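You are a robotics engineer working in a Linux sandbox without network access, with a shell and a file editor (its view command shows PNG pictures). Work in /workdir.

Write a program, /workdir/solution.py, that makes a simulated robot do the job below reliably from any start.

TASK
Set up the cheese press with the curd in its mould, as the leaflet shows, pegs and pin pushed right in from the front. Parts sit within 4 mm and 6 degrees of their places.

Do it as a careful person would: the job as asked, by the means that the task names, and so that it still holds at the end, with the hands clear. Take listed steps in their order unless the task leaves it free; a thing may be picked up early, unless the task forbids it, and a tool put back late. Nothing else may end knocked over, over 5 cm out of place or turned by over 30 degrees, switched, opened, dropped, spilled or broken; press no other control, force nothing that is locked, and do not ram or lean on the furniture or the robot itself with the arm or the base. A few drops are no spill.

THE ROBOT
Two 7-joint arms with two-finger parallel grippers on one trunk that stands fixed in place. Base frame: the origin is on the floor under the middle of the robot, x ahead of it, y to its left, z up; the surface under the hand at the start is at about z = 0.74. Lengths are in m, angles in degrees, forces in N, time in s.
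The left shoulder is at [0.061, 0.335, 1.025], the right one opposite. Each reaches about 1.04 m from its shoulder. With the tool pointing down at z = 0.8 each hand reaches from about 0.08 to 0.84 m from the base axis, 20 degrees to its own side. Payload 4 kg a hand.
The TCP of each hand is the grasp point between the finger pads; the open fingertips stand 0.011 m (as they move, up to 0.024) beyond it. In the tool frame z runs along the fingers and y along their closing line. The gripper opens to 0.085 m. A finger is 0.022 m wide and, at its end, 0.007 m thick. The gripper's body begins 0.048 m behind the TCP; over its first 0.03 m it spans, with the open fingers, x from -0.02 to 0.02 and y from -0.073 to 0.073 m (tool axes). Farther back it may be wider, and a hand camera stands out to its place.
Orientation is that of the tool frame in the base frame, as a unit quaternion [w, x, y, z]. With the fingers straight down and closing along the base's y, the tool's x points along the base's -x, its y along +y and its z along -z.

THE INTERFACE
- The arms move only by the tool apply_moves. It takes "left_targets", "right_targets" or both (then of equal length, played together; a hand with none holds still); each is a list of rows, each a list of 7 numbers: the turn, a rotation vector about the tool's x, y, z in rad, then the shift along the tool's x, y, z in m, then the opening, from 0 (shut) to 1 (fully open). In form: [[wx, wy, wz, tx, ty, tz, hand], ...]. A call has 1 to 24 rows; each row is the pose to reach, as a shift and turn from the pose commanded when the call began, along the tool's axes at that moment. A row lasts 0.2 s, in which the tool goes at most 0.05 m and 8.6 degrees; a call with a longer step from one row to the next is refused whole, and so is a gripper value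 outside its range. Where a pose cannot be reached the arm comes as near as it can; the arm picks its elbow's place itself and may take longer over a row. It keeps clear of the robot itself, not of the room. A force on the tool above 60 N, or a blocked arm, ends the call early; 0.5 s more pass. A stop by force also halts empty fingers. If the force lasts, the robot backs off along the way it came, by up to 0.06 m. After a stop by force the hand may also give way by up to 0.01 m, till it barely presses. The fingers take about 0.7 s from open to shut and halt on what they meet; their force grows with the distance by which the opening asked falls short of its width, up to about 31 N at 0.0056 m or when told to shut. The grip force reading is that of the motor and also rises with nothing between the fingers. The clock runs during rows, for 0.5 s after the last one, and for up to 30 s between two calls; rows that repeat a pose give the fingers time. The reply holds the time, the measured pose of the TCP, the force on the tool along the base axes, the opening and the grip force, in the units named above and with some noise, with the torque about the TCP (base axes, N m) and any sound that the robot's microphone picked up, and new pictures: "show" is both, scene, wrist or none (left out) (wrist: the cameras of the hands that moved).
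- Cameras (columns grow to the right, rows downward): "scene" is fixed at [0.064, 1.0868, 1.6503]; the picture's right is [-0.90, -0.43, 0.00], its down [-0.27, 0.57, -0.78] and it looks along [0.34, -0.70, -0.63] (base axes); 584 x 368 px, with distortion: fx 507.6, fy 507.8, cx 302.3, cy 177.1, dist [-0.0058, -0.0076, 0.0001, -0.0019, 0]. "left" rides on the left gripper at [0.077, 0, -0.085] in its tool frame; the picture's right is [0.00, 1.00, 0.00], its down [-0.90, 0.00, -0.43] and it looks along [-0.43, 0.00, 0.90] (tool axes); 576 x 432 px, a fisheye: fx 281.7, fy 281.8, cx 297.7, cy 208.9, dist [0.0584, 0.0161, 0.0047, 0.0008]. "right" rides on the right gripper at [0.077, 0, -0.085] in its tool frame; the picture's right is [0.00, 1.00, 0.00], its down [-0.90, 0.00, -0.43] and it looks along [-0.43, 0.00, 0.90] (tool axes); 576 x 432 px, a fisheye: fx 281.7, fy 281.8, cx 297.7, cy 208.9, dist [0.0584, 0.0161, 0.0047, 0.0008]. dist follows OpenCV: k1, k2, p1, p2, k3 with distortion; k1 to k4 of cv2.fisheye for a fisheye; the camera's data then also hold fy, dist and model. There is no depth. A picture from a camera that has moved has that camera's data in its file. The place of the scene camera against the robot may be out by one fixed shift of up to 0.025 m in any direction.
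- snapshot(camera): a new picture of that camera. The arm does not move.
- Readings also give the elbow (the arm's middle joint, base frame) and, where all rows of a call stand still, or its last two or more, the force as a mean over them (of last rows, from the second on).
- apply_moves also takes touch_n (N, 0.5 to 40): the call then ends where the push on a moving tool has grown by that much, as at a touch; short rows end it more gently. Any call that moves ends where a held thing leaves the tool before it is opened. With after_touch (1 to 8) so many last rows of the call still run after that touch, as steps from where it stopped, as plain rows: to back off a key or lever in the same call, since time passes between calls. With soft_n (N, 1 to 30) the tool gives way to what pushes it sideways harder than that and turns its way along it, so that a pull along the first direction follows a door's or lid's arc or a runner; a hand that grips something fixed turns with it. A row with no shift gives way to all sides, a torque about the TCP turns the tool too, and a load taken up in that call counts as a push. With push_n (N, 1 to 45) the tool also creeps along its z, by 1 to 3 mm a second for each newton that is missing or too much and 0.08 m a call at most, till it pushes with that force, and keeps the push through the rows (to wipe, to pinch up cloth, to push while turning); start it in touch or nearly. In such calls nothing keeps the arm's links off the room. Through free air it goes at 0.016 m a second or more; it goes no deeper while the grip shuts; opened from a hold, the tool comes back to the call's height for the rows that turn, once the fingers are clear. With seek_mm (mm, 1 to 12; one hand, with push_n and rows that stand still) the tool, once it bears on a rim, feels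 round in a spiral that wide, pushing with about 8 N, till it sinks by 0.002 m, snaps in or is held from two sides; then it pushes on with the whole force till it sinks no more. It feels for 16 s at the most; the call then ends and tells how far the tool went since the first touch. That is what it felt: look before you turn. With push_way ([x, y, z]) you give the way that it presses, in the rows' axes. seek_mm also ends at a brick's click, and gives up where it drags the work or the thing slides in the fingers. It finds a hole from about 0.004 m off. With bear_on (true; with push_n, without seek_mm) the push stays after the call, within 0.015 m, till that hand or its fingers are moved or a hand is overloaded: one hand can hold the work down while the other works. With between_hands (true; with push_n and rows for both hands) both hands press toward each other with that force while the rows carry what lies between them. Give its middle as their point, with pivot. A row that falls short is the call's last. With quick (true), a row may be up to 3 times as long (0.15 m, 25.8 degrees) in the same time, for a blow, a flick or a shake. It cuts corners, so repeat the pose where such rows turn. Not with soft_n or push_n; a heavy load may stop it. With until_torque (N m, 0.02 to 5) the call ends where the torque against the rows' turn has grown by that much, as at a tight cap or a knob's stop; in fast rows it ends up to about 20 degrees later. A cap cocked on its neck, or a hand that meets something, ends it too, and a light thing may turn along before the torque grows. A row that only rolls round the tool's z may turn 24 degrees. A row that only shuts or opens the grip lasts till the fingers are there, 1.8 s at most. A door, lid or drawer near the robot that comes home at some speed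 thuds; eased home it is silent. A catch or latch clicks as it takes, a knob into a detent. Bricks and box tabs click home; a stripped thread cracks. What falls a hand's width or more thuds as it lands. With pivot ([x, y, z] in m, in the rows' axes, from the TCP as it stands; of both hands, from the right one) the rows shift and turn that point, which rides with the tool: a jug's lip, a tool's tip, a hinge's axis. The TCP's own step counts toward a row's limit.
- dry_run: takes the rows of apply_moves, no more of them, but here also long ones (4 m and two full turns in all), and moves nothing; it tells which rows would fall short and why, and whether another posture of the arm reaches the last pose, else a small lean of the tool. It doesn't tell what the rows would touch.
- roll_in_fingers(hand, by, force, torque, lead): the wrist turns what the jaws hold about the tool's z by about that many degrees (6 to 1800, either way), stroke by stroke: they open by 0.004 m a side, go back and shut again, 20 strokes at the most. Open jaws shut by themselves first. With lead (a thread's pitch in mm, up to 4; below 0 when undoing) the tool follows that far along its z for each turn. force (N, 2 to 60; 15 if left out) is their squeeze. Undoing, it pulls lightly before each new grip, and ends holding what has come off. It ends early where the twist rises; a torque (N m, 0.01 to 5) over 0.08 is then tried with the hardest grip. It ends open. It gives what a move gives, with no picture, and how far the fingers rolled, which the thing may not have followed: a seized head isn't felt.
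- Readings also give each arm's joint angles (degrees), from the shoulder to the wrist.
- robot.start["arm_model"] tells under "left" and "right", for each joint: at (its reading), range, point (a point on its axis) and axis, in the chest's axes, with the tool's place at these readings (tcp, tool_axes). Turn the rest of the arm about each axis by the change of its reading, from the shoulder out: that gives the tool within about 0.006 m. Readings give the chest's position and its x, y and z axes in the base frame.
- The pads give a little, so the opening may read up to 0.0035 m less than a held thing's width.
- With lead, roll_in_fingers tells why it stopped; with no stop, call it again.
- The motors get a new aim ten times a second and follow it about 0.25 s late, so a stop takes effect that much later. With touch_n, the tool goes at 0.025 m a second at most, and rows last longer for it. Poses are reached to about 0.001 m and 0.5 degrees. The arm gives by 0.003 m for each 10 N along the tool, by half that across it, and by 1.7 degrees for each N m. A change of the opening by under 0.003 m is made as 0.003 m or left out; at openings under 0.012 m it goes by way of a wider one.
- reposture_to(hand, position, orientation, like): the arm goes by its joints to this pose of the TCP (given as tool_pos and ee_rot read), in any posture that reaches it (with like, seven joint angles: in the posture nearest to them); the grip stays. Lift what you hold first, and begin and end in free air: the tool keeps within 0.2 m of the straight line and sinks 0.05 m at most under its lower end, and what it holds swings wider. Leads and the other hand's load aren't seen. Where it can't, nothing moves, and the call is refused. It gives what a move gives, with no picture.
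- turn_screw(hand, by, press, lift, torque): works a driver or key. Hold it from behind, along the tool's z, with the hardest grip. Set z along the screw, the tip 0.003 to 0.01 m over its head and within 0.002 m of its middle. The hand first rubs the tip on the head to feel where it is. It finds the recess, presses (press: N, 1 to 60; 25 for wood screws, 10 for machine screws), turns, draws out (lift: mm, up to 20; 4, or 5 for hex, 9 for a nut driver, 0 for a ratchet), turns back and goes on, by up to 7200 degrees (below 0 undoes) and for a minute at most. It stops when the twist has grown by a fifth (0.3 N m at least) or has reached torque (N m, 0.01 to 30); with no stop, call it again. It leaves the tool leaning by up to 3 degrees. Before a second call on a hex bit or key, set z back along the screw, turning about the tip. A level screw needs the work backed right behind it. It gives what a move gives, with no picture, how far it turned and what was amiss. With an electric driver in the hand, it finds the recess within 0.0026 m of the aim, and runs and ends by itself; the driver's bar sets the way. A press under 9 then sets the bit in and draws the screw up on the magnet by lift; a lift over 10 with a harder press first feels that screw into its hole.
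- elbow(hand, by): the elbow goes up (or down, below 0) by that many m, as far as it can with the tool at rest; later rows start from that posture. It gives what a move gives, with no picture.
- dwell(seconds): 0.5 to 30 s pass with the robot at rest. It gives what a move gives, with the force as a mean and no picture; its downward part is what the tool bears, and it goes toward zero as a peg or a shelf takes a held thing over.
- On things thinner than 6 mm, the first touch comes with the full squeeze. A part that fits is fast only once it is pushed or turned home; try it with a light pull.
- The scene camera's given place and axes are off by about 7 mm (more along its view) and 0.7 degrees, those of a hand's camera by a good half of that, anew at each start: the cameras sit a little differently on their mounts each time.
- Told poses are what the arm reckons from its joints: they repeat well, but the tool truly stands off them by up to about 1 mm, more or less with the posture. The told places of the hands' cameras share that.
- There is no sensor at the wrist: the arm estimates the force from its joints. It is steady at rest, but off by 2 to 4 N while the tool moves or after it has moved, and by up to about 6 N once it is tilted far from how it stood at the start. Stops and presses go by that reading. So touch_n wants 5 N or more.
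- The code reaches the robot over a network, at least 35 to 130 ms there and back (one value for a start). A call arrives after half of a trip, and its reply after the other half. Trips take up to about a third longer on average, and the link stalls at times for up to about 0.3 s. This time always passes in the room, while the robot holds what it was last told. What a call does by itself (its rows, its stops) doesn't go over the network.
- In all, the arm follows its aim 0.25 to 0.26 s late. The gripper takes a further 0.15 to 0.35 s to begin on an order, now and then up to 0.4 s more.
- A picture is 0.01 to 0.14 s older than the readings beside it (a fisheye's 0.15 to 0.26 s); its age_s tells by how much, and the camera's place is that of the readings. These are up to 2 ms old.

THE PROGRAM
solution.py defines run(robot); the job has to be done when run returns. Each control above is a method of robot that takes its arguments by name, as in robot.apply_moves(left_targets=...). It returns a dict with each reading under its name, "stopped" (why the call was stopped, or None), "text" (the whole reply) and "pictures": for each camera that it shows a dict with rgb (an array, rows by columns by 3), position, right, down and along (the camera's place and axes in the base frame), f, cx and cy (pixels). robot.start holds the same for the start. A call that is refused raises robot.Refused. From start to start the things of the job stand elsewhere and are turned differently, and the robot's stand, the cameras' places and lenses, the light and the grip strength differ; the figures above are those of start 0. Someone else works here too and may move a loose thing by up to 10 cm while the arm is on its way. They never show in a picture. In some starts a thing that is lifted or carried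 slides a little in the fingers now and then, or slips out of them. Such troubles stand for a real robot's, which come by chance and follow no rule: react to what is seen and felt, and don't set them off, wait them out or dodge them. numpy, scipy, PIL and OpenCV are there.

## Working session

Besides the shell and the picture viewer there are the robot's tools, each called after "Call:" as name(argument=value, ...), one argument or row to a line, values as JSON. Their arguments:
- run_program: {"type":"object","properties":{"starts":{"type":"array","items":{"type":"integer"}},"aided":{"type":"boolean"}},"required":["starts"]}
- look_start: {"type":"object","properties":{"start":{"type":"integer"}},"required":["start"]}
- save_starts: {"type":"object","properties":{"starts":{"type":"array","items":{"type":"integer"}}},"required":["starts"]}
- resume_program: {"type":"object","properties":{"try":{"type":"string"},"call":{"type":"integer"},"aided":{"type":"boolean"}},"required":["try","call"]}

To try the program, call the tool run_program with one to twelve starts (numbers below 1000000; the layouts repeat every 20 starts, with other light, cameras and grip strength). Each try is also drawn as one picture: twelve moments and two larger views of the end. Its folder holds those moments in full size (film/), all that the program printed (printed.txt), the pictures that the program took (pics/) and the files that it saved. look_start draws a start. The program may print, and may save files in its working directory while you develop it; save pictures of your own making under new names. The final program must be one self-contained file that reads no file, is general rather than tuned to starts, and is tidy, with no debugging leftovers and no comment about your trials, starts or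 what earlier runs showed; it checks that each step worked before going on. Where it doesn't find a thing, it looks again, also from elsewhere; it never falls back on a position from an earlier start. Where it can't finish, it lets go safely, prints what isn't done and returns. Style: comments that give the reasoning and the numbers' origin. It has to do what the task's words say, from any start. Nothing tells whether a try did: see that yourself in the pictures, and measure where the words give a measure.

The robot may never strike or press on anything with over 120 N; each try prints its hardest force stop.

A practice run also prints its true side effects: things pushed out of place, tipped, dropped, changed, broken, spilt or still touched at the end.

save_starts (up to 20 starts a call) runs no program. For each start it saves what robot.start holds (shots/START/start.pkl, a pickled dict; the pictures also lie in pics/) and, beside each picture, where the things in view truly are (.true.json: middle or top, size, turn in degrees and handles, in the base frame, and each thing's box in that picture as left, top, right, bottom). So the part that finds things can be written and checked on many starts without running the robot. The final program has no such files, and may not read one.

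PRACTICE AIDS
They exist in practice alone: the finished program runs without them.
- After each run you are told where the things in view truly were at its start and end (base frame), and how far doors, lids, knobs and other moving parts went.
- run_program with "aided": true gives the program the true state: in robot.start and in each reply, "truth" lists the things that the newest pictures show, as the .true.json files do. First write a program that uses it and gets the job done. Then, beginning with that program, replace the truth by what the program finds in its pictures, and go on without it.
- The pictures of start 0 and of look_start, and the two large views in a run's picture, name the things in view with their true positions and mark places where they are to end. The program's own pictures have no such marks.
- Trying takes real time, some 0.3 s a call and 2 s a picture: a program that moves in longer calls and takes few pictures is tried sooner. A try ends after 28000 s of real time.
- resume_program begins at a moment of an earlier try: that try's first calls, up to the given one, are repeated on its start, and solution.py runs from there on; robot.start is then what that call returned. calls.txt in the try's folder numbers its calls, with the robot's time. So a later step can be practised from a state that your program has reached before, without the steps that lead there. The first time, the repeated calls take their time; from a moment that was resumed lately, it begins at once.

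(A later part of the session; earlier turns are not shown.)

```bash
cd /workdir && wc src/*.py && cat src/a_geom.py src/b_parts.py
```

```text
  252  1452 10472 src/a_geom.py
  222  1958 13119 src/b_parts.py
  254  1666 13284 src/c_sight.py
   97   718  5458 src/d_find.py
  126   800  6071 src/e_arm.py
  167  1044  8021 src/f_bench.py
   76   405  2979 src/g_plan.py
  213  1171 10478 src/h_skill.py
    9    16   171 src/i_run.py
 1416  9230 70053 total
import itertools
from functools import cached_property, lru_cache

import cv2
import numpy as np
from scipy.spatial.transform import Rotation

MM = 0.001
HANDS = ("left", "right")
UP = np.array([0.0, 0.0, 1.0])
TABLE_Z = 0.74


# ---------------------------------------------------------------- poses (4 x 4 matrices)

def shift(x=0.0, y=0.0, z=0.0):
    T = np.eye(4)
    T[:3, 3] = x, y, z
    return T


def spin(vector):
    T = np.eye(4)
    T[:3, :3] = cv2.Rodrigues(np.array(vector, float))[0]
    return T


def turn(axis, degrees):
    return spin(np.radians(degrees) * np.eye(3)["xyz".index(axis)])


def inv(T):
    out = np.eye(4)
    out[:3, :3] = T[:3, :3].T
    out[:3, 3] = -T[:3, :3].T @ T[:3, 3]
    return out


def carry(T, points):
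    return np.asarray(points, float) @ T[:3, :3].T + T[:3, 3]


def twist(T):
    """Shift and rotation vector of a pose, as six numbers."""
    return np.r_[T[:3, 3], Rotation.from_matrix(T[:3, :3]).as_rotvec()]


def untwist(six):
    return shift(*six[:3]) @ spin(six[3:])


def gap(A, B):
    """Distance (m) and angle (degrees) between two poses."""
    six = twist(inv(A) @ B)
    return length(six[:3]), np.degrees(length(six[3:]))


def heading(vector):
    return np.degrees(np.arctan2(vector[1], vector[0]))


def angle_between(a, b):
    return np.degrees(np.arctan2(length(np.cross(a, b)), np.dot(a, b)))


def length(v):
    return np.sqrt(np.einsum("...i,...i", v, v))


def unit(v):
    return v / np.maximum(length(v), 1e-12)[..., None]


def within(points, low, high):
    return np.logical_and.reduce([(points[..., k] > low[k]) & (points[..., k] < high[k]) for k in range(len(low))])


# ---------------------------------------------------------------- solids, given in mm

class Box:
    """A block with edges rounded by `bevel`; `T` turns it out of the part's axes."""

    def __init__(self, x, y, z, foot=True, bevel=0.0, T=np.eye(4)):
        self.lo, self.hi = np.sort(np.array([x, y, z], float), axis=1).T * MM
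        self.foot, self.bevel, self.T, self.back = foot, bevel * MM, T, inv(T)
        self.corners = carry(T, list(itertools.product(*zip(self.lo, self.hi))))

    @cached_property
    def edges(self):
        """Edge samples, their tangents, and the normals of the two faces that meet there."""
        found, axes = [], np.eye(3)
        for along in range(3):
            a, b = (along + 1) % 3, (along + 2) % 3
            for s, t in itertools.product((-1, 1), repeat=2):
                middle = (self.lo + self.hi + (s * axes[a] + t * axes[b]) * (self.hi - self.lo)) / 2
                half = axes[along] * (self.hi - self.lo) / 2
                # Where wood stands on wood, the crease shows only as a soft shadow.
                if self.foot or middle[2] > self.lo[2] + 0.1 * MM:
                    points, tangents = segment(middle - half, middle + half)
                    found.append((points, tangents, 0 * points + s * axes[a], 0 * points + t * axes[b]))
        return [np.vstack(column) for column in zip(*found)]

    def outline(self, eye):
        points, tangents, one, two = self.edges
        # A rounded edge shows where the line of sight grazes it, or else at its middle.
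        a, b = [((carry(self.back, eye) - points) * normal).sum(axis=1, keepdims=True) for normal in (one, two)]
        outward = unit(np.where(a * b < 0, abs(b) * one + abs(a) * two, one + two))
        return carry(self.T, points + self.bevel * (outward - one - two)), tangents @ self.T[:3, :3].T

    def skin(self, spacing):
        ticks = [np.linspace(a, b, int((b - a) / spacing) + 2) for a, b in zip(self.lo, self.hi)]
        points = np.stack(np.meshgrid(*ticks), axis=-1).reshape(-1, 3)
        return carry(self.T, points[((points == self.lo) | (points == self.hi)).any(axis=1)])

    def hit(self, eye, rays):
        """The share of each ray after which it enters the solid; inf where it misses."""
        eye, rays = carry(self.back, eye), self.back[:3, :3] @ rays.T + 1e-12
        inset = 0.3 * self.bevel                       # keeps the corners inside the rounding
        a, b = (self.lo + inset - eye)[:, None] / rays, (self.hi - inset - eye)[:, None] / rays
        near, far = np.minimum(a, b).max(axis=0), np.maximum(a, b).min(axis=0)
        return np.where((near < far) & (far > 0), near, np.inf)

    def distance(self, points):
        points = carry(self.back, points)
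        return length(np.maximum(np.maximum(self.lo - points, points - self.hi), 0))


class Lathe:
    """A turned solid. A profile point is (radius, height), plus 0 if no edge shows there."""

    def __init__(self, profile, at=(0, 0, 0), axis="z", squash=1.0):
        aligned = {"x": turn("y", 90), "y": turn("x", -90), "z": np.eye(4)}[axis]
        self.T = shift(*np.array(at) * MM) @ aligned @ np.diag([1, squash, 1, 1])
        self.back = np.linalg.inv(self.T)
        self.profile = np.array([p[:2] for p in profile], float) * MM
        self.rims = [circle(p[0] * MM, p[1] * MM) for p in profile if p[0] > 0 and len(p) == 2]
        self.corners = carry(self.T, np.vstack([circle(r, z, 16)[0] for r, z in self.profile]))

    def outline(self, eye):
        eye = carry(self.back, eye)
        found = list(self.rims)
        for (r0, z0), (r1, z1) in zip(self.profile, self.profile[1:]):
            if z1 - z0 > 2.5 * MM:                     # an outer wall: add its two grazing lines
                cosine = (r0 + (r1 - r0) / (z1 - z0) * (eye[2] - z0)) / max(np.hypot(*eye[:2]), 1e-9)
                for side in (-1, 1) if abs(cosine) < 1 else ():
                    a = np.arctan2(eye[1], eye[0]) + side * np.arccos(cosine)
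                    out = np.array([np.cos(a), np.sin(a), 0])
                    found.append(segment(out * r0 + UP * z0, out * r1 + UP * z1))
        points, tangents = joined(found)
        return carry(self.T, points), tangents @ self.T[:3, :3].T

    def skin(self, spacing):
        rings = [circle(r, z, int(2 * np.pi * r / spacing) + 1)[0]
                 for a, b in zip(self.profile, self.profile[1:])
                 for r, z in np.linspace(a, b, int(length(b - a) / spacing) + 2)]
        return carry(self.T, np.vstack(rings))

    def hit(self, eye, rays):
        o, d = carry(self.back, eye), rays @ self.back[:3, :3].T
        best = np.full(len(d), np.inf)
        with np.errstate(all="ignore"):
            for (r0, z0), (r1, z1) in zip(self.profile, self.profile[1:]):
                if abs(z1 - z0) < 1e-6:
                    t = (z0 - o[2]) / d[:, 2]
                    r = np.hypot(o[0] + t * d[:, 0], o[1] + t * d[:, 1])
                    best = np.where((t > 0) & (t < best) & ((r - r0) * (r - r1) < 0), t, best)
                    continue
                slope = (r1 - r0) / (z1 - z0)
                r = r0 + slope * (o[2] - z0)
                a = d[:, 0] ** 2 + d[:, 1] ** 2 - (slope * d[:, 2]) ** 2
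                b = o[0] * d[:, 0] + o[1] * d[:, 1] - r * slope * d[:, 2]
                root = np.sqrt(b * b - a * (o[0] ** 2 + o[1] ** 2 - r * r))
                for t in ((-b - root) / a, (-b + root) / a):
                    z = o[2] + t * d[:, 2]
                    best = np.where((t > 0) & (t < best) & ((z - z0) * (z - z1) < 0), t, best)
        return best

    def distance(self, points):
        q = carry(self.back, points)
        q = np.c_[np.hypot(q[:, 0], q[:, 1]), q[:, 2]][:, None]
        a, b = self.profile[:-1], self.profile[1:]
        share = np.clip(((q - a) * (b - a)).sum(-1) / np.maximum(((b - a) ** 2).sum(-1), 1e-12), 0, 1)
        nearest = length(q - a - share[..., None] * (b - a)).min(axis=1)
        with np.errstate(all="ignore"):
            r = a[:, 0] + (q[..., 1] - a[:, 1]) * (b - a)[:, 0] / (b - a)[:, 1]
        crossings = (((a[:, 1] > q[..., 1]) != (b[:, 1] > q[..., 1])) & (r > q[..., 0])).sum(axis=1)
        return np.where(crossings % 2, 0, nearest)


def joined(edges):
    """Several runs of edge samples (points, tangents) as one."""
    return tuple(np.vstack([np.zeros((0, 3))] + [edge[k] for edge in edges]) for k in (0, 1))


def segment(a, b):
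    """Edge samples: about one per 2 mm on short edges, sparser on long ones, none in the corners."""
    n = int(min(length(b - a) / (2 * MM), 2.5 * np.sqrt(length(b - a) / MM)))
    share = (np.arange(n)[:, None] + 1) / (n + 1)
    return a + share * (b - a), np.tile(unit(b - a), (n, 1))


def circle(radius, z, n=None):
    a = np.linspace(0, 2 * np.pi, n or int(np.clip(radius / MM * 2.5, 16, 72)), endpoint=False)
    return (np.c_[radius * np.cos(a), radius * np.sin(a), z + 0 * a],
            np.c_[-np.sin(a), np.cos(a), 0 * a])


def round_hole(radius, at, axis="z"):
    """The rim of a hole, as an edge drawn on a solid's face."""
    return Lathe([(radius, 0)], at, axis).outline(np.zeros(3))


def square_hole(half, at):
    corners = (np.array([(1, 1, 0), (-1, 1, 0), (-1, -1, 0), (1, -1, 0)]) * half + at) * MM
    return joined([segment(corners[k - 1], corners[k]) for k in range(4)])


class Shape:
    """Solids, plus edges that are only drawn on their faces."""

    def __init__(self, solids, marks=()):
        self.solids, self.marks = solids, list(marks)
        self.corners = np.vstack([s.corners for s in solids])
        self.lo, self.hi = self.corners.min(axis=0), self.corners.max(axis=0)
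        self.middle = (self.lo + self.hi) / 2
        self.radius = length(self.corners - self.middle).max() + MM

    @cached_property
    def skin(self):
        return np.vstack([s.skin(max(4 * MM, self.radius / 45)) for s in self.solids])

    def outline(self, eye):
        return joined([s.outline(eye) for s in self.solids] + self.marks)

    def hit(self, eye, rays):
        near = length(self.middle - eye) ** 2 - (unit(rays) @ (self.middle - eye)) ** 2 < self.radius ** 2
        share = np.full(len(rays), np.inf)
        if near.any():
            rays = rays[near]
            share[near] = np.min([s.hit(eye, rays) for s in self.solids], axis=0)
        return share

    def hides(self, eye, points):
        rays = points - eye
        return self.hit(eye, rays) < 1 - 0.6 * MM / length(rays)

    def distances(self, points, limit):
        """The distance of each point from the shape, up to `limit`."""
        near, result = within(points, self.lo - limit, self.hi + limit), np.full(len(points), limit)
        if near.any():
            result[near] = np.min([s.distance(points[near]) for s in self.solids], axis=0).clip(0, limit)
        return result


# ---------------------------------------------------------------- the hand

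DOWN = turn("y", 180)                          # fingers straight down, camera toward the robot
MOUNT = shift(0.077, 0, -0.085) @ turn("y", -25.5) @ turn("z", 90)    # the camera in the tool frame
OPEN = 85.0                                    # mm
PAD = 11.0                                     # half a finger's width, mm


def tip_reach(width):
    """How far the fingertips stand beyond the TCP (mm): they swing on links of 57.5 mm."""
    return 10.8 + np.sqrt(57.5 ** 2 - (37 - (OPEN - width) / 2) ** 2) - 44


def link(start, end, half_width, half_thickness):
    """A bar of the finger linkage between two points (y, z) of the tool frame."""
    dy, dz = np.subtract(end, start)
    T = shift(0, *np.array(start) * MM) @ turn("x", np.degrees(np.arctan2(dz, dy)))
    return Box((-half_width, half_width), (-3, np.hypot(dy, dz) + 3), (-half_thickness, half_thickness), T=T)


@lru_cache(maxsize=None)
def hand_shapes(width, grown=0.0):
    """The fingertips and the rest of the hand at an opening (mm), as measured in pictures of
    one hand taken by the other. A `grown` hand is the one that its own camera sees."""
    y, tip, g = width / 2, tip_reach(width), grown
    knuckle = np.interp(width, (0, OPEN), (55, 62)), np.interp(width, (0, OPEN), (-62, -88))
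    tips, rest = [], [Box((-19 - g, 19 + g), (-20, 20), (-100, -47 + g)),         # palm
                      Box((-19, 19), (-40, 40), (-100, -65))]
    if not grown:
        rest += [Lathe([(0, -360), (52, -360), (52, -260), (39, -150), (38, -97), (0, -97)]),    # wrist
                 Box((-55, -30), (-19, 19), (-121, -80)),                         # cable housing
                 Box((35, 81), (-47, 47), (-160, -134)),                          # the arm's sensor head
                 Box((38, 99), (-16, 16), (-122, -80))]                           # camera and bracket
    for s in (-1, 1):
        tips += [Box((-PAD - g, PAD + g), (s * (y - g / 2), s * (y + 7 + g)), (tip - 38, tip + g)),
                 Box((-8 - g, 8 + g), (s * (y + 6), s * (y + 11.5 + g)), (tip - 38, tip - 7 + g))]
        rest += [Box((-14 - g, 14 + g), (s * (y + 2 - g), s * (y + 32 + g)), (tip - 52, tip - 37 + g)),
                 link((s * (y + 25), tip - 46), (s * knuckle[0], knuckle[1]), 14 + g, 7 + g),
                 link((s * knuckle[0], knuckle[1]), (s * 30, -84), 14, 7),
                 link((s * (y + 8), tip - 45), (s * 13, -76), 19.5 + g, 6.5 + g)]
    return Shape(tips), Shape(rest)


# The open finger pads: a target for the camera that is fixed in the tool frame.
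PADS = Shape([Box((-10.9, 10.9), (s * 42.57, s * 49.15), (-26.3, 10.9)) for s in (-1, 1)])


class Grasp:
    """The hand's pose in a part's frame, closing along the part's y.

    (x, z) is the middle of the fingertips' lowest line, in mm. With `lean` the wrist
    moves toward -x; the camera is on the -x side, or with `flip` on the +x side."""

    def __init__(self, width, x, z, lean=0, flip=False, base=np.eye(4), cost=0.0):
        lifted = z + PAD * abs(np.sin(np.radians(lean)))
        self.T = (base @ shift(x * MM, 0, lifted * MM) @ turn("y", -lean) @ turn("z", 180 * flip)
                  @ DOWN @ shift(z=-tip_reach(width) * MM))
        self.width, self.cost = width, cost + abs(lean) / 25


def round_grasps(width, z, base=np.eye(4)):
    """Across a round part. A leaning pad is moved on, so that its low corner stays near the part."""
    return [Grasp(width, 5 if lean else 0, z, lean, flip, base)
            for lean, flip in ((0, False), (18, False), (18, True), (35, True))]


# ---------------------------------------------------------------- the press and its parts
# All sizes are in mm and were measured by fitting these shapes to close-up pictures.
# In the frame's axes x runs to the right (seen from the front), y to the back and z up
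# from the table, with the origin under the middle of the base.

MID_X, MID_Y = -55.05, 32.65                   # the middle of the platform
POSTS = MID_X - 75, MID_X + 75                 # the tall post and the short one
BASE_Z, PLATFORM_Z, SHOULDER_Z, PEG_Z, PIN_Z = 18.8, 52.6, 159.5, 179.7, 221.9
SPIKE_X = 270.0                                # from the lever's pivot to the spike for the weights


def frame_shape():
    solids = [Box((-164.8, 164.8), (-97.35, 97.35), (0, BASE_Z), True, 1.6),
              Box((MID_X - 57.7, MID_X + 57.7), (MID_Y - 58, MID_Y + 58), (BASE_Z, PLATFORM_Z), False, 0.5),
              Lathe([(28.75, BASE_Z, 0), (28.75, 24.7), (23.4, 24.7), (23.4, BASE_Z, 0)], (MID_X, -59.1, 0))]
    marks, cleat = [], ((PLATFORM_Z, 58.1), False, 0.75)
    for s, x, top, holes in ((-1, POSTS[0], 236, (PEG_Z, PIN_Z)), (1, POSTS[1], 208.7, (PEG_Z,))):
        # A post, its tenon, and the flat of the tenon's chamfered top.
        for half_x, half_y, z, bevel in ((13.15, 17, (BASE_Z, SHOULDER_Z), 2.4), (7, 7, (SHOULDER_Z, top - 4.4), 0.3),
                                         (4.1, 4.1, (top - 0.5, top), 0)):
            solids.append(Box((x - half_x, x + half_x), (MID_Y - half_y, MID_Y + half_y), z, False, bevel))
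        solids.append(Box((MID_X + s * 50.35, MID_X + s * 57.2), (MID_Y - 30.15, MID_Y + 30.15), *cleat))
        for t in (-1, 1):
            solids.append(Box((MID_X + s * 20.5, MID_X + s * 44.55), (MID_Y + t * 50.35, MID_Y + t * 57.2), *cleat))
            marks += [round_hole(3.4, (x, MID_Y + t * 7, z), "y") for z in holes]
    return Shape(solids, marks)


def pot_shape(foot, rim, bore, height, floor, floor_z):
    return Shape([Lathe([(0, 0), (foot, 0), (rim, height), (bore, height), (floor, floor_z), (0, floor_z)])])


def pan_shape():
    out, inner, wall = 48.8, 45.9, (3.2, 16)
    solids = [Box((-out, out), (-out, out), (0, 3.2)), Box((-out, out), (inner, out), wall, False)]
    for s in (-1, 1):
        solids += [Box((s * inner, s * out), (-out, out), wall, False),
                   Box((s * 6.8, s * out), (-out, -inner), wall, False),
                   Box((s * 6.8, s * 8.7), (-77.4, -out), (0, 8.8))]            # the spout's cheeks
        solids += [Lathe([(3, 3.2), (1.5, 9, 0), (0, 9)], (s * 29.2, t * 29.2, 0)) for t in (-1, 1)]
    return Shape(solids)


def curd_shape(width=53.2):
    """The curd is soft: the fingers flatten all of it to their opening."""
    return Shape([Lathe([(0, 0), (24, 0, 0), (26.6, 4.5), (26.6, 28, 0), (25.7, 32), (0, 33.5)], squash=width / 53.2)])


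def peg_shape(head, half, bevel, radius, length):
    """Along x, with the origin where the shaft leaves the head."""
    return Shape([Box((-head, 0), (-half, half), (-half, half), True, bevel),
                  Lathe([(radius, 0, 0), (radius, length - 3, 0), (1.3, length), (0, length)], axis="x")])


def lever_shape():
    """Along x, with the origin under the pivot."""
    solids = [Box((15.5, 292), (-7.5, 7.5), (0, 19)),
              Lathe([(0, 19), (14.9, 19), (14.9, 22.3), (3.1, 22.3, 0), (3.1, 60, 0), (1.5, 63.5), (0, 63.5)],
                    (SPIKE_X, 0, 0))]
    solids += [Box((-13, 41), (s * 7.5, s * 13.6), (0, 19)) for s in (-1, 1)]
    return Shape(solids, [round_hole(3.45, (0, y, 9.7), "y") for y in (-13.6, -7.5, 7.5, 13.6)])


def weight_shape(radius, height):
    return Shape([Lathe([(4.1, 0, 0), (radius, 0), (radius, height), (4.1, height), (4.1, 0, 0)])])


def at(x=0.0, y=0.0, z=0.0):
    return shift(x * MM, y * MM, z * MM)


class Kind:
    """What is known of a part beforehand.

    `seat` is its pose in the frame of the part it goes `on`; it gets there along `way`
    (in its own axes) from `travel` mm off. `alike` lists the turns that leave it the same,
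    `rests` the ways in which it can lie on the table."""

    def __init__(self, name, shape, colour, on=None, seat=None, travel=0, grasps=(), alike=(np.eye(4),),
                 rests=(np.eye(4),), way=(0, 0, -1), drop=0.0, yaws=(0, 360)):
        self.name, self.shape, self.colour, self.on, self.seat = name, shape, colour, on, seat
        self.travel, self.grasps, self.alike, self.way = travel, grasps, alike, np.array(way, float)
        self.rests = [shift(z=-carry(T, shape.corners)[:, 2].min()) @ T for T in rests]
        self.drop, self.yaws = drop, yaws
        self.round = alike is ROUND


# Colours are ranges of lightness, redness, yellowness and contrast: see View.tints.
ANY, NEUTRAL = (-9, 9), (-0.05, 0.08)
WOOD = (-0.8, 0.6), (0.11, 0.28), (0.16, 0.4), ANY
BRASS = ANY, (0.06, 0.4), (0.38, 9), ANY
YELLOW = ANY, (0.08, 0.4), (0.6, 9), ANY
CREAM = (-0.35, 9), (-0.02, 0.115), (0.14, 0.4), ANY
BROWN = (-1.3, -0.22), (0.08, 0.4), (0.02, 0.24), ANY
BLUE = ANY, (-9, 0), (-9, -0.11), ANY
RED = ANY, (0.45, 9), ANY, ANY
GREEN = ANY, (-9, -0.08), (0.07, 9), ANY
BLACK = (-9, -0.45), NEUTRAL, NEUTRAL, ANY
WHITE = (0.1, 9), NEUTRAL, (-0.03, 0.11), (0.04, 9)    # unlike the wall, it has detail
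STEEL = ANY, NEUTRAL, NEUTRAL, (0.06, 9)       # as grey as the table: only its edges show

ROUND = [turn("z", a) for a in range(0, 360, 15)]
SQUARE = [turn("x", a) for a in range(0, 360, 90)]
BOTH_WAYS = (False, True)

# The pads stay 2.5 mm behind the head's face, so that the head, not a finger, meets the wood.
PEG_GRASPS = [Grasp(14, -2.5 - PAD * np.cos(np.radians(lean)), -5, lean, flip, cost=cost)
              for lean, flip, cost in ((0, False, 0.9), (15, False, 0), (30, False, 0),
                                       (30, True, 0.8), (45, True, 0.8), (60, True, 0.8))]
PEG_SHAPE = peg_shape(19.7, 6.92, 1.4, 2.93, 35.8)

FRAME = Kind("frame", frame_shape(), WOOD)
CUP = Kind("whey cup", pot_shape(21.8, 25.7, 22.7, 31, 19.5, 3.9), BLUE, "frame", at(MID_X, -59.1, 19.8), 14,
           round_grasps(51.5, 15), ROUND)
# Too wide for the jaws, the pan is taken by its back wall, between the two cleats there.
PAN = Kind("drip pan", pan_shape(), STEEL, "frame", at(MID_X, MID_Y, 53.4), 13,
           [Grasp(3, 0, 5, lean, flip, at(y=47.4)) for lean in (0, -18, 18) for flip in BOTH_WAYS])
MOULD = Kind("mould", pot_shape(34.7, 37.7, 34.2, 50, 31.4, 5), WHITE, "drip pan", at(z=4), 20,
             round_grasps(75.5, 30), ROUND)
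LINER = Kind("liner", pot_shape(30.2, 33.9, 30.7, 58, 28.4, 3.5), YELLOW, "mould", at(z=4.3), 53,
             round_grasps(68, 48), ROUND)
# The fingers don't fit between curd and liner: they stop at the rim and the curd sinks the rest.
CURD = Kind("curd", curd_shape(), CREAM, "liner", at(z=4), 64, round_grasps(53, 9), ROUND, drop=48)
FOLLOWER = Kind("follower", Shape([Lathe([(0, 0), (27.85, 0), (27.85, 6.5), (13.2, 6.5, 0), (13.2, 33.1),
                                          (11.1, 33.1), (8.65, 28.7), (0, 28.7)])]), RED,
                "liner", at(z=38.2), 28, round_grasps(26, 22), ROUND)
BAR = Kind("guide bar", Shape([Box((-96.7, 96.7), (-16.95, 16.95), (-8, 8))],
                              [hole for z in (-8, 8) for hole in (round_hole(8.65, (0, 0, z)),
                                                                  square_hole(7.6, (-75, 0, z)),
                                                                  square_hole(7.6, (75, 0, z)))]), WOOD,
           "frame", at(MID_X, MID_Y, SHOULDER_Z + 8), 84,
           [Grasp(34, 0, -5.5, lean) for lean in (0, -18, 18, -35)],
           [turn("z", a) @ turn("x", b) for a in (0, 180) for b in (0, 180)])
# A peg is home when its head meets the guide bar's front.
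PEGS = [Kind(name, PEG_SHAPE, BROWN, "frame", at(x, MID_Y - 17.2, PEG_Z) @ turn("z", 90), 34,
             PEG_GRASPS, SQUARE, way=(1, 0, 0)) for name, x in zip(("left peg", "right peg"), POSTS)]
PLUNGER = Kind("plunger", Shape([Lathe([(0, 0), (6.6, 0), (8, 2.3, 0), (8, 69.4, 0), (14.95, 69.4), (14.95, 82),
                                        (0, 82)])]), WOOD,
               "guide bar", at(z=-38), 53, round_grasps(30, 66), ROUND, [turn("x", 180)])
# It stands on its head, so one hand lifts it by the shaft and passes it to the other.
SHAFT_GRASPS = [Grasp(16, 0, -22, lean, flip, turn("x", 180)) for lean, flip in ((0, False), (18, False), (18, True))]
LEVER = Kind("lever", lever_shape(), WOOD, "frame", at(POSTS[0], MID_Y, PIN_Z - 9.7), 30,
             [Grasp(15, 105, 3, lean, flip, cost=1.5 * flip) for lean in (0, -18, 18, -35) for flip in BOTH_WAYS])
PIN = Kind("pivot pin", peg_shape(20.1, 6.8, 1.0, 2.35, 38.5), BRASS, "frame",
           at(POSTS[0], MID_Y - 13.9, PIN_Z) @ turn("z", 90), 46, PEG_GRASPS, SQUARE, way=(1, 0, 0))
LARGE = Kind("large weight", weight_shape(23.6, 15.5), BLACK, "lever", at(SPIKE_X, 0, 22.3), 48,
             round_grasps(47.5, 2.5), ROUND)
SMALL = Kind("small weight", weight_shape(16.6, 13.5), BRASS, "lever", at(SPIKE_X, 0, 38.3), 32,
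             round_grasps(33.5, 2.5), ROUND)
STEPS = [CUP, PAN, MOULD, LINER, CURD, FOLLOWER, BAR, *PEGS, PLUNGER, LEVER, PIN, LARGE, SMALL]

# Things that are only in the way. The leaflet, an A3 sheet, faces the robot and leans back by 27 degrees.
SAUCER = Kind("saucer", Shape([Lathe([(0, 0), (30, 0, 0), (42.7, 8.5), (30, 4, 0), (0, 4)])]), GREEN, alike=ROUND)
LEAFLET = Kind("leaflet", Shape([Box((-210, 210), (0, 2), (0, 297), T=turn("x", -27))]), WHITE, yaws=(-130, -45))
```

```bash
cd /workdir && cat src/c_sight.py src/d_find.py
```

```text
# ---------------------------------------------------------------- seeing

class Body:
    """A thing with a pose: in the base frame, or on a parent (the frame, or a hand)."""

    def __init__(self, shape=None, T=np.eye(4), parent=None, kind=None):
        self.shape, self.T, self.parent, self.kind = shape, T, parent, kind

    @property
    def world(self):
        return self.parent.world @ self.T if self.parent else self.T

    def attach(self, parent):
        self.T = inv(parent.world) @ self.world if parent else self.world
        self.parent = parent

    def chain(self):
        return [self] + (self.parent.chain() if self.parent else [])


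COARSE = 4                                     # px


class View:
    """One picture of a hand's fisheye camera."""

    def __init__(self, picture, arm):
        self.rgb = np.asarray(picture["rgb"])
        self.focal, self.centre = np.float32([[picture["f"], picture["fy"]], [picture["cx"], picture["cy"]]])
        self.dist = np.float32(picture["dist"])
        self.hand, self.mount = arm.hand, arm.mount
        self.fingers = [Body(shape, parent=arm.hand) for shape in hand_shapes(round(arm.width), 1.0)]
        # The camera's axes are told with one more digit than the tool's quaternion.
        axes = Rotation.from_matrix(np.c_[picture["right"], picture["down"], picture["along"]]).as_matrix()
        self.tool = arm.hand.T.copy()
        self.tool[:3, :3] = axes @ MOUNT[:3, :3].T
        # Colour counts for more than brightness: shading moves an edge, a change of hue doesn't.
        image = self.rgb.astype(np.float32)
        grey = image.mean(axis=2, keepdims=True)
        self.image = cv2.GaussianBlur(grey + 1.5 * (image - grey), (0, 0), 0.6)

    @cached_property
    def gradients(self):
        soft = cv2.GaussianBlur(self.image, (0, 0), 1.2)
        return cv2.Sobel(soft, -1, 1, 0) / 8, cv2.Sobel(soft, -1, 0, 1) / 8

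    def pose_of(self, body):
        """A body's pose in the camera frame; None stands for the base frame."""
        if body is None:
            return inv(self.tool @ self.mount.T)
        if body is self.hand:
            return inv(self.mount.T)
        return self.pose_of(body.parent) @ body.T

    def bend(self, angle):
        """OpenCV's fisheye law: the radius in the picture for an angle off the axis."""
        (k1, k2, k3, k4), square = self.dist, angle * angle
        return angle * (1 + square * (k1 + square * (k2 + square * (k3 + square * k4))))

    def project(self, points):
        x, y, z = np.moveaxis(points, -1, 0)
        r = np.sqrt(x * x + y * y) + 1e-9
        scale = self.bend(np.arctan2(r, z)) / r
        return np.stack([x * scale * self.focal[0] + self.centre[0], y * scale * self.focal[1] + self.centre[1]], -1)

    @cached_property
    def rays(self):
        """The directions through a coarse grid of pixels, COARSE apart."""
        v, u = np.mgrid[:self.rgb.shape[0]:COARSE, :self.rgb.shape[1]:COARSE] + (COARSE - 1) / 2
        bent = (np.c_[u.ravel(), v.ravel()] - self.centre) / self.focal
        angles = np.linspace(0, 1.5, 100)
        angle = np.interp(length(bent), self.bend(angles), angles)
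        return np.c_[unit(bent) * np.sin(angle)[:, None], np.cos(angle)]

    def open_rays(self, others):
        """Which of the rays meet neither the fingers nor any of `others`."""
        free = self.inside(self.project(self.rays), 0)
        for body in [*self.fingers, *others]:
            T = self.pose_of(body)
            free[free] = np.isinf(body.shape.hit(inv(T)[:3, 3], self.rays[free] @ T[:3, :3]))
        return free

    @cached_property
    def tints(self):
        """Each pixel's lightness, redness and yellowness, as logarithms against the table's grey
        (that takes out the light, the exposure and the colour cast), and the contrast round it."""
        logs = np.log(cv2.GaussianBlur(self.rgb, (0, 0), 0.8).astype(np.float32) + 8)
        camera = inv(self.pose_of(None))
        rays = self.rays @ camera[:3, :3].T
        spots = camera[:3, 3] + rays * (TABLE_Z - camera[2, 3]) / np.minimum(rays[:, 2:], -1e-6)
        on_table = self.open_rays([]) & (abs(spots[:, 0] - 0.6) < 0.33) & (abs(spots[:, 1]) < 0.6)
        axes = np.float32([[1 / 3, 1, 0], [1 / 3, -1, 1], [1 / 3, 0, -1]])
        tints = logs @ axes
        samples = tints[::COARSE, ::COARSE].reshape(-1, 3)[on_table | (on_table.sum() < 50)]
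        samples = samples[::len(samples) // 400 + 1]
        # The table is the commonest colour that is nearly neutral.
        crowd = (length((samples[:, None] - samples) / (0.15, 0.04, 0.04)) < 1).sum(axis=1)
        tints -= samples[(crowd * np.exp(-(samples[:, 1:] ** 2).sum(axis=1) / 0.2 ** 2)).argmax()]
        relief = abs(tints[..., 0] - cv2.GaussianBlur(tints[..., 0], (0, 0), 3))
        return [*cv2.split(tints), cv2.GaussianBlur(relief, (0, 0), 1.5)]

    def likeness(self, colour, where=slice(None)):
        """From 0 to 1 for each pixel: whether its tints lie in the colour's ranges."""
        margins = [np.minimum(tint[where] - low, high - tint[where]) / softness
                   for tint, (low, high), softness in zip(self.tints, colour, (0.15, 0.04, 0.06, 0.04))]
        return np.clip(np.min(margins, axis=0) + 0.5, 0, 1)

    def inside(self, pixels, border=4):
        size = np.array(self.rgb.shape[1::-1])
        in_circle = length((pixels - self.centre) / self.focal) < 1.18
        return in_circle & within(pixels, (border, border), size - 1 - border)

    def unhidden(self, points, others, fingers=True):
        """Which of the points (camera frame) show in the picture."""
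        shown = self.inside(self.project(points)) & (points[:, 2] > 0.02)
        for body in [*others, *self.fingers * fingers]:
            back = inv(self.pose_of(body))
            shown[shown] = ~body.shape.hides(back[:3, 3], carry(back, points[shown]))
        return shown

    def shown(self, body, others):
        """The share of a body that lies in the picture and isn't hidden by anything else."""
        skin = body.shape.skin[::len(body.shape.skin) // 60 + 1]
        return self.unhidden(carry(self.pose_of(body), skin), [b for b in others if b is not body]).mean()

    def edges_of(self, body, others):
        """A body's visible edge samples: camera-frame points, their pixels and their normals."""
        T = self.pose_of(body)
        points, tangents = body.shape.outline(inv(T)[:3, 3])
        points, tangents = carry(T, points), tangents @ T[:3, :3].T
        keep = length(np.cross(unit(points), tangents)) > 0.3    # not seen end-on
        keep[keep] = self.unhidden(points[keep], [body] + [b for b in others if b is not body],
                                   fingers=body.shape is not PADS)
        points, tangents = points[keep], tangents[keep]
        pixels = self.project(points)
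        along = unit(self.project(points + 1e-4 * tangents) - pixels)
        return points, pixels, np.c_[-along[:, 1], along[:, 0]]

    def search(self, pixels, normals, reach):
        """The offset (px) along each normal to the likeliest edge, and that edge's contrast."""
        steps = np.arange(-reach - 1, reach + 1.01, 0.5)
        along = np.c_[-normals[:, 1], normals[:, 0]]
        profile = 0
        for side in (-1.2, 0, 1.2):
            where = (pixels[:, None] + steps[:, None] * normals[:, None] + side * along[:, None]).astype(np.float32)
            profile = profile + cv2.remap(self.image, where, None, cv2.INTER_CUBIC, borderMode=cv2.BORDER_REPLICATE)
        slope = length(profile[:, 2:] - profile[:, :-2]) / (3 * np.sqrt(3))
        middle, steps = slope[:, 1:-1], steps[2:-2]
        peaks = (middle > slope[:, :-2]) & (middle >= slope[:, 2:])
        score = peaks * np.sqrt(middle) * np.exp(-0.5 * (steps / (0.6 * reach)) ** 2)
        i, j = np.arange(len(pixels)), score.argmax(axis=1)
        a, b, c = slope[i, j], slope[i, j + 1], slope[i, j + 2]
        found = score[i, j] > 0
        offset = steps[j] + 0.25 * (a - c) / np.minimum(a - 2 * b + c, -1e-6)
        return np.where(found, offset, reach), b * found


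def spread(x, y, z, about_x=0.0, about_y=0.0, about_z=0.0):
    """How far a pose may be off along (mm) and about (degrees) its own axes."""
    return np.diag(np.r_[np.array([x, y, z]) * MM, np.radians([about_x, about_y, about_z])])


def spread_in(axes, body_pose, doubt):
    """A spread that is given in other axes (the tool's, the table's), for use on a body."""
    R = body_pose[:3, :3].T @ axes[:3, :3]
    return np.kron(np.eye(2), R) @ doubt


def lock_on(views, body, span, others=()):
    """Tries thousands of poses within `span` of the present one and keeps the one with most edge
    under its outline. This gets `fit` past the parallel edges on which it could settle."""
    outlines = [(view, *view.edges_of(body, others)) for view in views]
    chance, best = np.random.default_rng(0), np.zeros((1, 6))
    for share, count in ((1, 4000), (0.2, 1200), (0.05, 400)):
        moves = np.resize(best, (count, 6)) + share * chance.uniform(-1, 1, (count, 6)) @ span.T
        moves = np.vstack([best, moves])
        turns = Rotation.from_rotvec(moves[:, 3:]).as_matrix()
        scores = np.zeros(len(moves))
        for view, points, _, normals in outlines:
            if len(points):
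                T, few = view.pose_of(body), slice(None, None, len(points) // 120 + 1)
                moved = (np.float32(T[:3, :3] @ turns) @ np.float32(carry(inv(T), points[few]).T)
                         + np.float32(carry(T, moves[:, :3]))[..., None])
                pixels = view.project(moved.transpose(0, 2, 1))
                across = sum(cv2.remap(g, pixels, None, cv2.INTER_LINEAR) * n[:, None]
                             for g, n in zip(view.gradients, np.float32(normals[few].T)))
                scores += np.sqrt(np.minimum(length(across), 30)).mean(axis=1) * len(points)
        best = moves[np.argsort(-scores, kind="stable")[:count // 130]]
    body.T = body.T @ untwist(best[0])


def fit(sightings, loose, others=(), reaches=(5, 4, 3, 2, 2), priors=None):
    """Moves the `loose` bodies ({body: spread}) until the models' edges lie on the pictures' edges.

    `sightings` are (view, body) pairs; `others` may hide them. Gauss-Newton steps with a
    shrinking search range (px); a body's starting pose, or its entry in `priors`, is its prior."""
    bodies = list(loose)
    priors = {b: (priors or {}).get(b, b.T) for b in bodies}
    state = {b: np.linalg.lstsq(loose[b], twist(inv(priors[b]) @ b.T), rcond=1e-6)[0] for b in bodies}
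    for reach in reaches:
        H, g = np.eye(6 * len(bodies)), -np.concatenate([state[b] for b in bodies])
        for view, body in sightings:
            points, pixels, normals = view.edges_of(body, others)
            if len(points) < 3:
                continue
            offset, contrast = view.search(pixels, normals, reach)
            pull = np.stack([((view.project(points + 1e-5 * e) - pixels) * normals).sum(axis=1) / 1e-5
                             for e in np.eye(3)], axis=1)
            J = np.zeros((len(points), len(g)))
            for k, b in enumerate(bodies):
                if b is view.mount:
                    J[:, 6 * k:6 * k + 6] = -np.c_[pull, np.cross(points, pull)] @ loose[b]
                elif b in body.chain():
                    T = view.pose_of(b)
                    local = pull @ T[:3, :3]
                    J[:, 6 * k:6 * k + 6] = np.c_[local, np.cross(carry(inv(T), points), local)] @ loose[b]
            # Neighbouring samples share their errors, so each counts as if the picture were 1.3 px
            # in doubt and the model 0.5 mm.
            doubt = 1.3 ** 2 + (0.5 * MM * length(pull)) ** 2
            weight = np.clip(contrast / 7, 0, 1) ** 2 / (1 + (offset / (0.35 * reach)) ** 2) ** 2 / doubt
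            H += J.T @ (J * weight[:, None])
            g += J.T @ (weight * offset)
        step = np.linalg.solve(H, g).reshape(-1, 6)
        for b, change in zip(bodies, step):
            state[b] = state[b] + change
            b.T = priors[b] @ untwist(loose[b] @ state[b])


def support(views, body, others=()):
    """The share of a body's visible edges that the pictures show where the model has them."""
    hits = []
    for view in views:
        _, pixels, normals = view.edges_of(body, others)
        if len(pixels):
            offset, contrast = view.search(pixels, normals, 2)
            hits.append(np.clip(contrast / 6, 0, 1) ** 2 * np.exp(-0.5 * (offset / 0.7) ** 2))
    return np.concatenate(hits).sum() / (sum(map(len, hits)) + 10) if hits else 0.0


def refit(views, body, near, far, others):
    """Fits a body that should lie within the spread `near` of its pose, and returns its support.
    If a pose up to `far` off matches clearly better, the body has moved and gets that one."""
    sightings, start = [(view, body) for view in views], body.T
    fit(sightings, {body: near}, others, (6, 4, 3, 2, 2))
    stayed, score = body.T, support(views, body, others)
    if far is not None and score < 0.7:
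        body.T = start
        lock_on(views, body, far, others)
        fit(sightings, {body: near + far / 5}, others)
        if support(views, body, others) < score + 0.1:
            body.T = stayed
    return support(views, body, others)


# ---------------------------------------------------------------- finding things on the table

TABLE_AREA = np.array([(0.14, -0.78), (1.0, 0.78)])    # corners (x, y) of the area that is searched
SURE = 0.4             # edge support: a true match has 0.5 to 0.9, a chance one stays under 0.35


def guesses(views, kind, rest, others, area, count):
    """Likely poses of a part that lies on the table in a given way.

    The pictures' likeness to its colour is mapped onto level planes, and the part's slices
    at these heights are matched against the maps at every turn."""
    skin = carry(rest, kind.shape.skin)
    middle = np.r_[(skin[:, :2].min(axis=0) + skin[:, :2].max(axis=0)) / 2, 0]
    skin = skin - middle
    cell = np.clip(np.ptp(skin[:, :2], axis=0).min() / 8, 2 * MM, 5 * MM)
    xs, ys = np.meshgrid(*[np.arange(low, high, cell) for low, high in area.T], indexing="ij")
    masks = [cv2.resize(view.open_rays(others).astype(np.float32).reshape(-1, view.rgb.shape[1] // COARSE),
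                        view.rgb.shape[1::-1]) for view in views]
    images = [np.dstack([view.likeness(kind.colour) * mask, mask]) for view, mask in zip(views, masks)]
    levels = (skin[:, 2] + MM) // (36 * MM)
    slices = [skin[levels == level] for level in np.unique(levels)]
    maps = []
    for points in slices:
        plane = np.dstack([xs, ys, np.full(xs.shape, TABLE_Z + points[:, 2].mean())])
        total = sum(cv2.remap(image, view.project(np.float32(carry(view.pose_of(None), plane))), None,
                              cv2.INTER_LINEAR) for view, image in zip(views, images))
        maps.append(total[..., 0] / (total[..., 1] + 0.2))

    half = int(length(skin[:, :2]).max() / cell) + 6
    bins = (np.arange(-half, half + 2) - 0.5) * cell
    upright = kind.round and abs(rest[2, 2]) > 0.99
    peaks = []
    for yaw in [0] if upright else range(*kind.yaws, 5 if half > 25 else 10):
        score = 0
        for k, (points, likeness) in enumerate(zip(slices, maps)):
            kernel = np.histogram2d(*carry(turn("z", yaw), points)[:, :2].T, bins)[0].astype(np.float32) / len(skin)
            if k == 0:                                 # round its foot, the colour has to end
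                solid = cv2.dilate((kernel > 0).astype(np.float32), np.ones((3, 3)))
                ring = cv2.dilate(solid, np.ones((7, 7))) - solid
                kernel -= 0.7 * kernel.sum() * ring / ring.sum()
            score = score + cv2.filter2D(likeness, -1, kernel, borderType=cv2.BORDER_CONSTANT)
        tops = np.flatnonzero((score == cv2.dilate(score, np.ones((7, 7)))) & (score > 0.04))
        peaks += [(score.flat[i], xs.flat[i], ys.flat[i], yaw) for i in tops[np.argsort(-score.flat[tops])[:count]]]
    kept = []
    for score, x, y, yaw in sorted(peaks, reverse=True):
        if all(np.hypot(x - a, y - b) > 5 * cell or abs((yaw - c + 180) % 360 - 180) > 25 for _, a, b, c in kept):
            kept.append((score, x, y, yaw))
            if len(kept) == count:
                break
    return [shift(x, y, TABLE_Z) @ turn("z", yaw) @ shift(*-middle) @ rest
            for score, x, y, yaw in kept if score > 0.4 * kept[0][0]]


def paint(views, body, others):
    """The share of a body's visible surface that has its colour."""
    skin, values = body.shape.skin[::len(body.shape.skin) // 200 + 1], [np.zeros(3)]
    for view in views:
        points = carry(view.pose_of(body), skin)
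        u, v = view.project(points[view.unhidden(points, [body, *others])]).round().astype(int).T
        values.append(view.likeness(body.kind.colour, (v, u)))
    return np.concatenate(values).mean()


def clashes(body, others):
    """Whether a good part of a body lies inside another one, as when one peg is found twice."""
    skin = carry(body.world, body.shape.skin)
    return any((b.shape.distances(carry(inv(b.world), skin), 2 * MM) < MM).mean() > 0.4 for b in others)


def on_table(body, slide, turning, lift=0.0):
    """The spread of a thing that rests on the table (mm, degrees, mm)."""
    upright = body.kind.round and abs(body.world[2, 2]) > 0.99
    return spread_in(np.eye(4), body.world, spread(slide, slide, lift, 0, 0, 0 if upright else turning))


def seeing(views, body, others):
    """The nearest few pictures that show a fair part of a body."""
    views = [v for v in views if v.shown(body, others) > 0.3]
    return sorted(views, key=lambda v: length(carry(v.pose_of(body), body.shape.middle)))[:5]


def find(views, kind, others, area=TABLE_AREA, rests=None):
    """The part as a body lying on the table, or None if nothing in the pictures matches it well."""
    best, best_score, size = None, 0, kind.shape.radius / MM
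    for rest in rests or kind.rests[:1]:
        for T in guesses(views, kind, rest, others, area, 3 if kind.round else 6):
            body = Body(kind.shape, T, None, kind)
            seen = seeing(views, body, others)
            lock_on(seen, body, on_table(body, 7 + size / 12, min(25, 1200 / size)), others)
            lift = 3 if kind is CURD else 0.5          # the curd may lie on the saucer
            fit([(v, body) for v in seen], {body: on_table(body, 3, 3, lift)}, others, (4, 3, 2, 2))
            edges, colour = support(seen, body, others), paint(seen, body, others)
            if edges > SURE and colour > 0.25 and edges * colour ** 0.3 > best_score and not clashes(body, others):
                best, best_score = body, edges * colour ** 0.3
    return best
```

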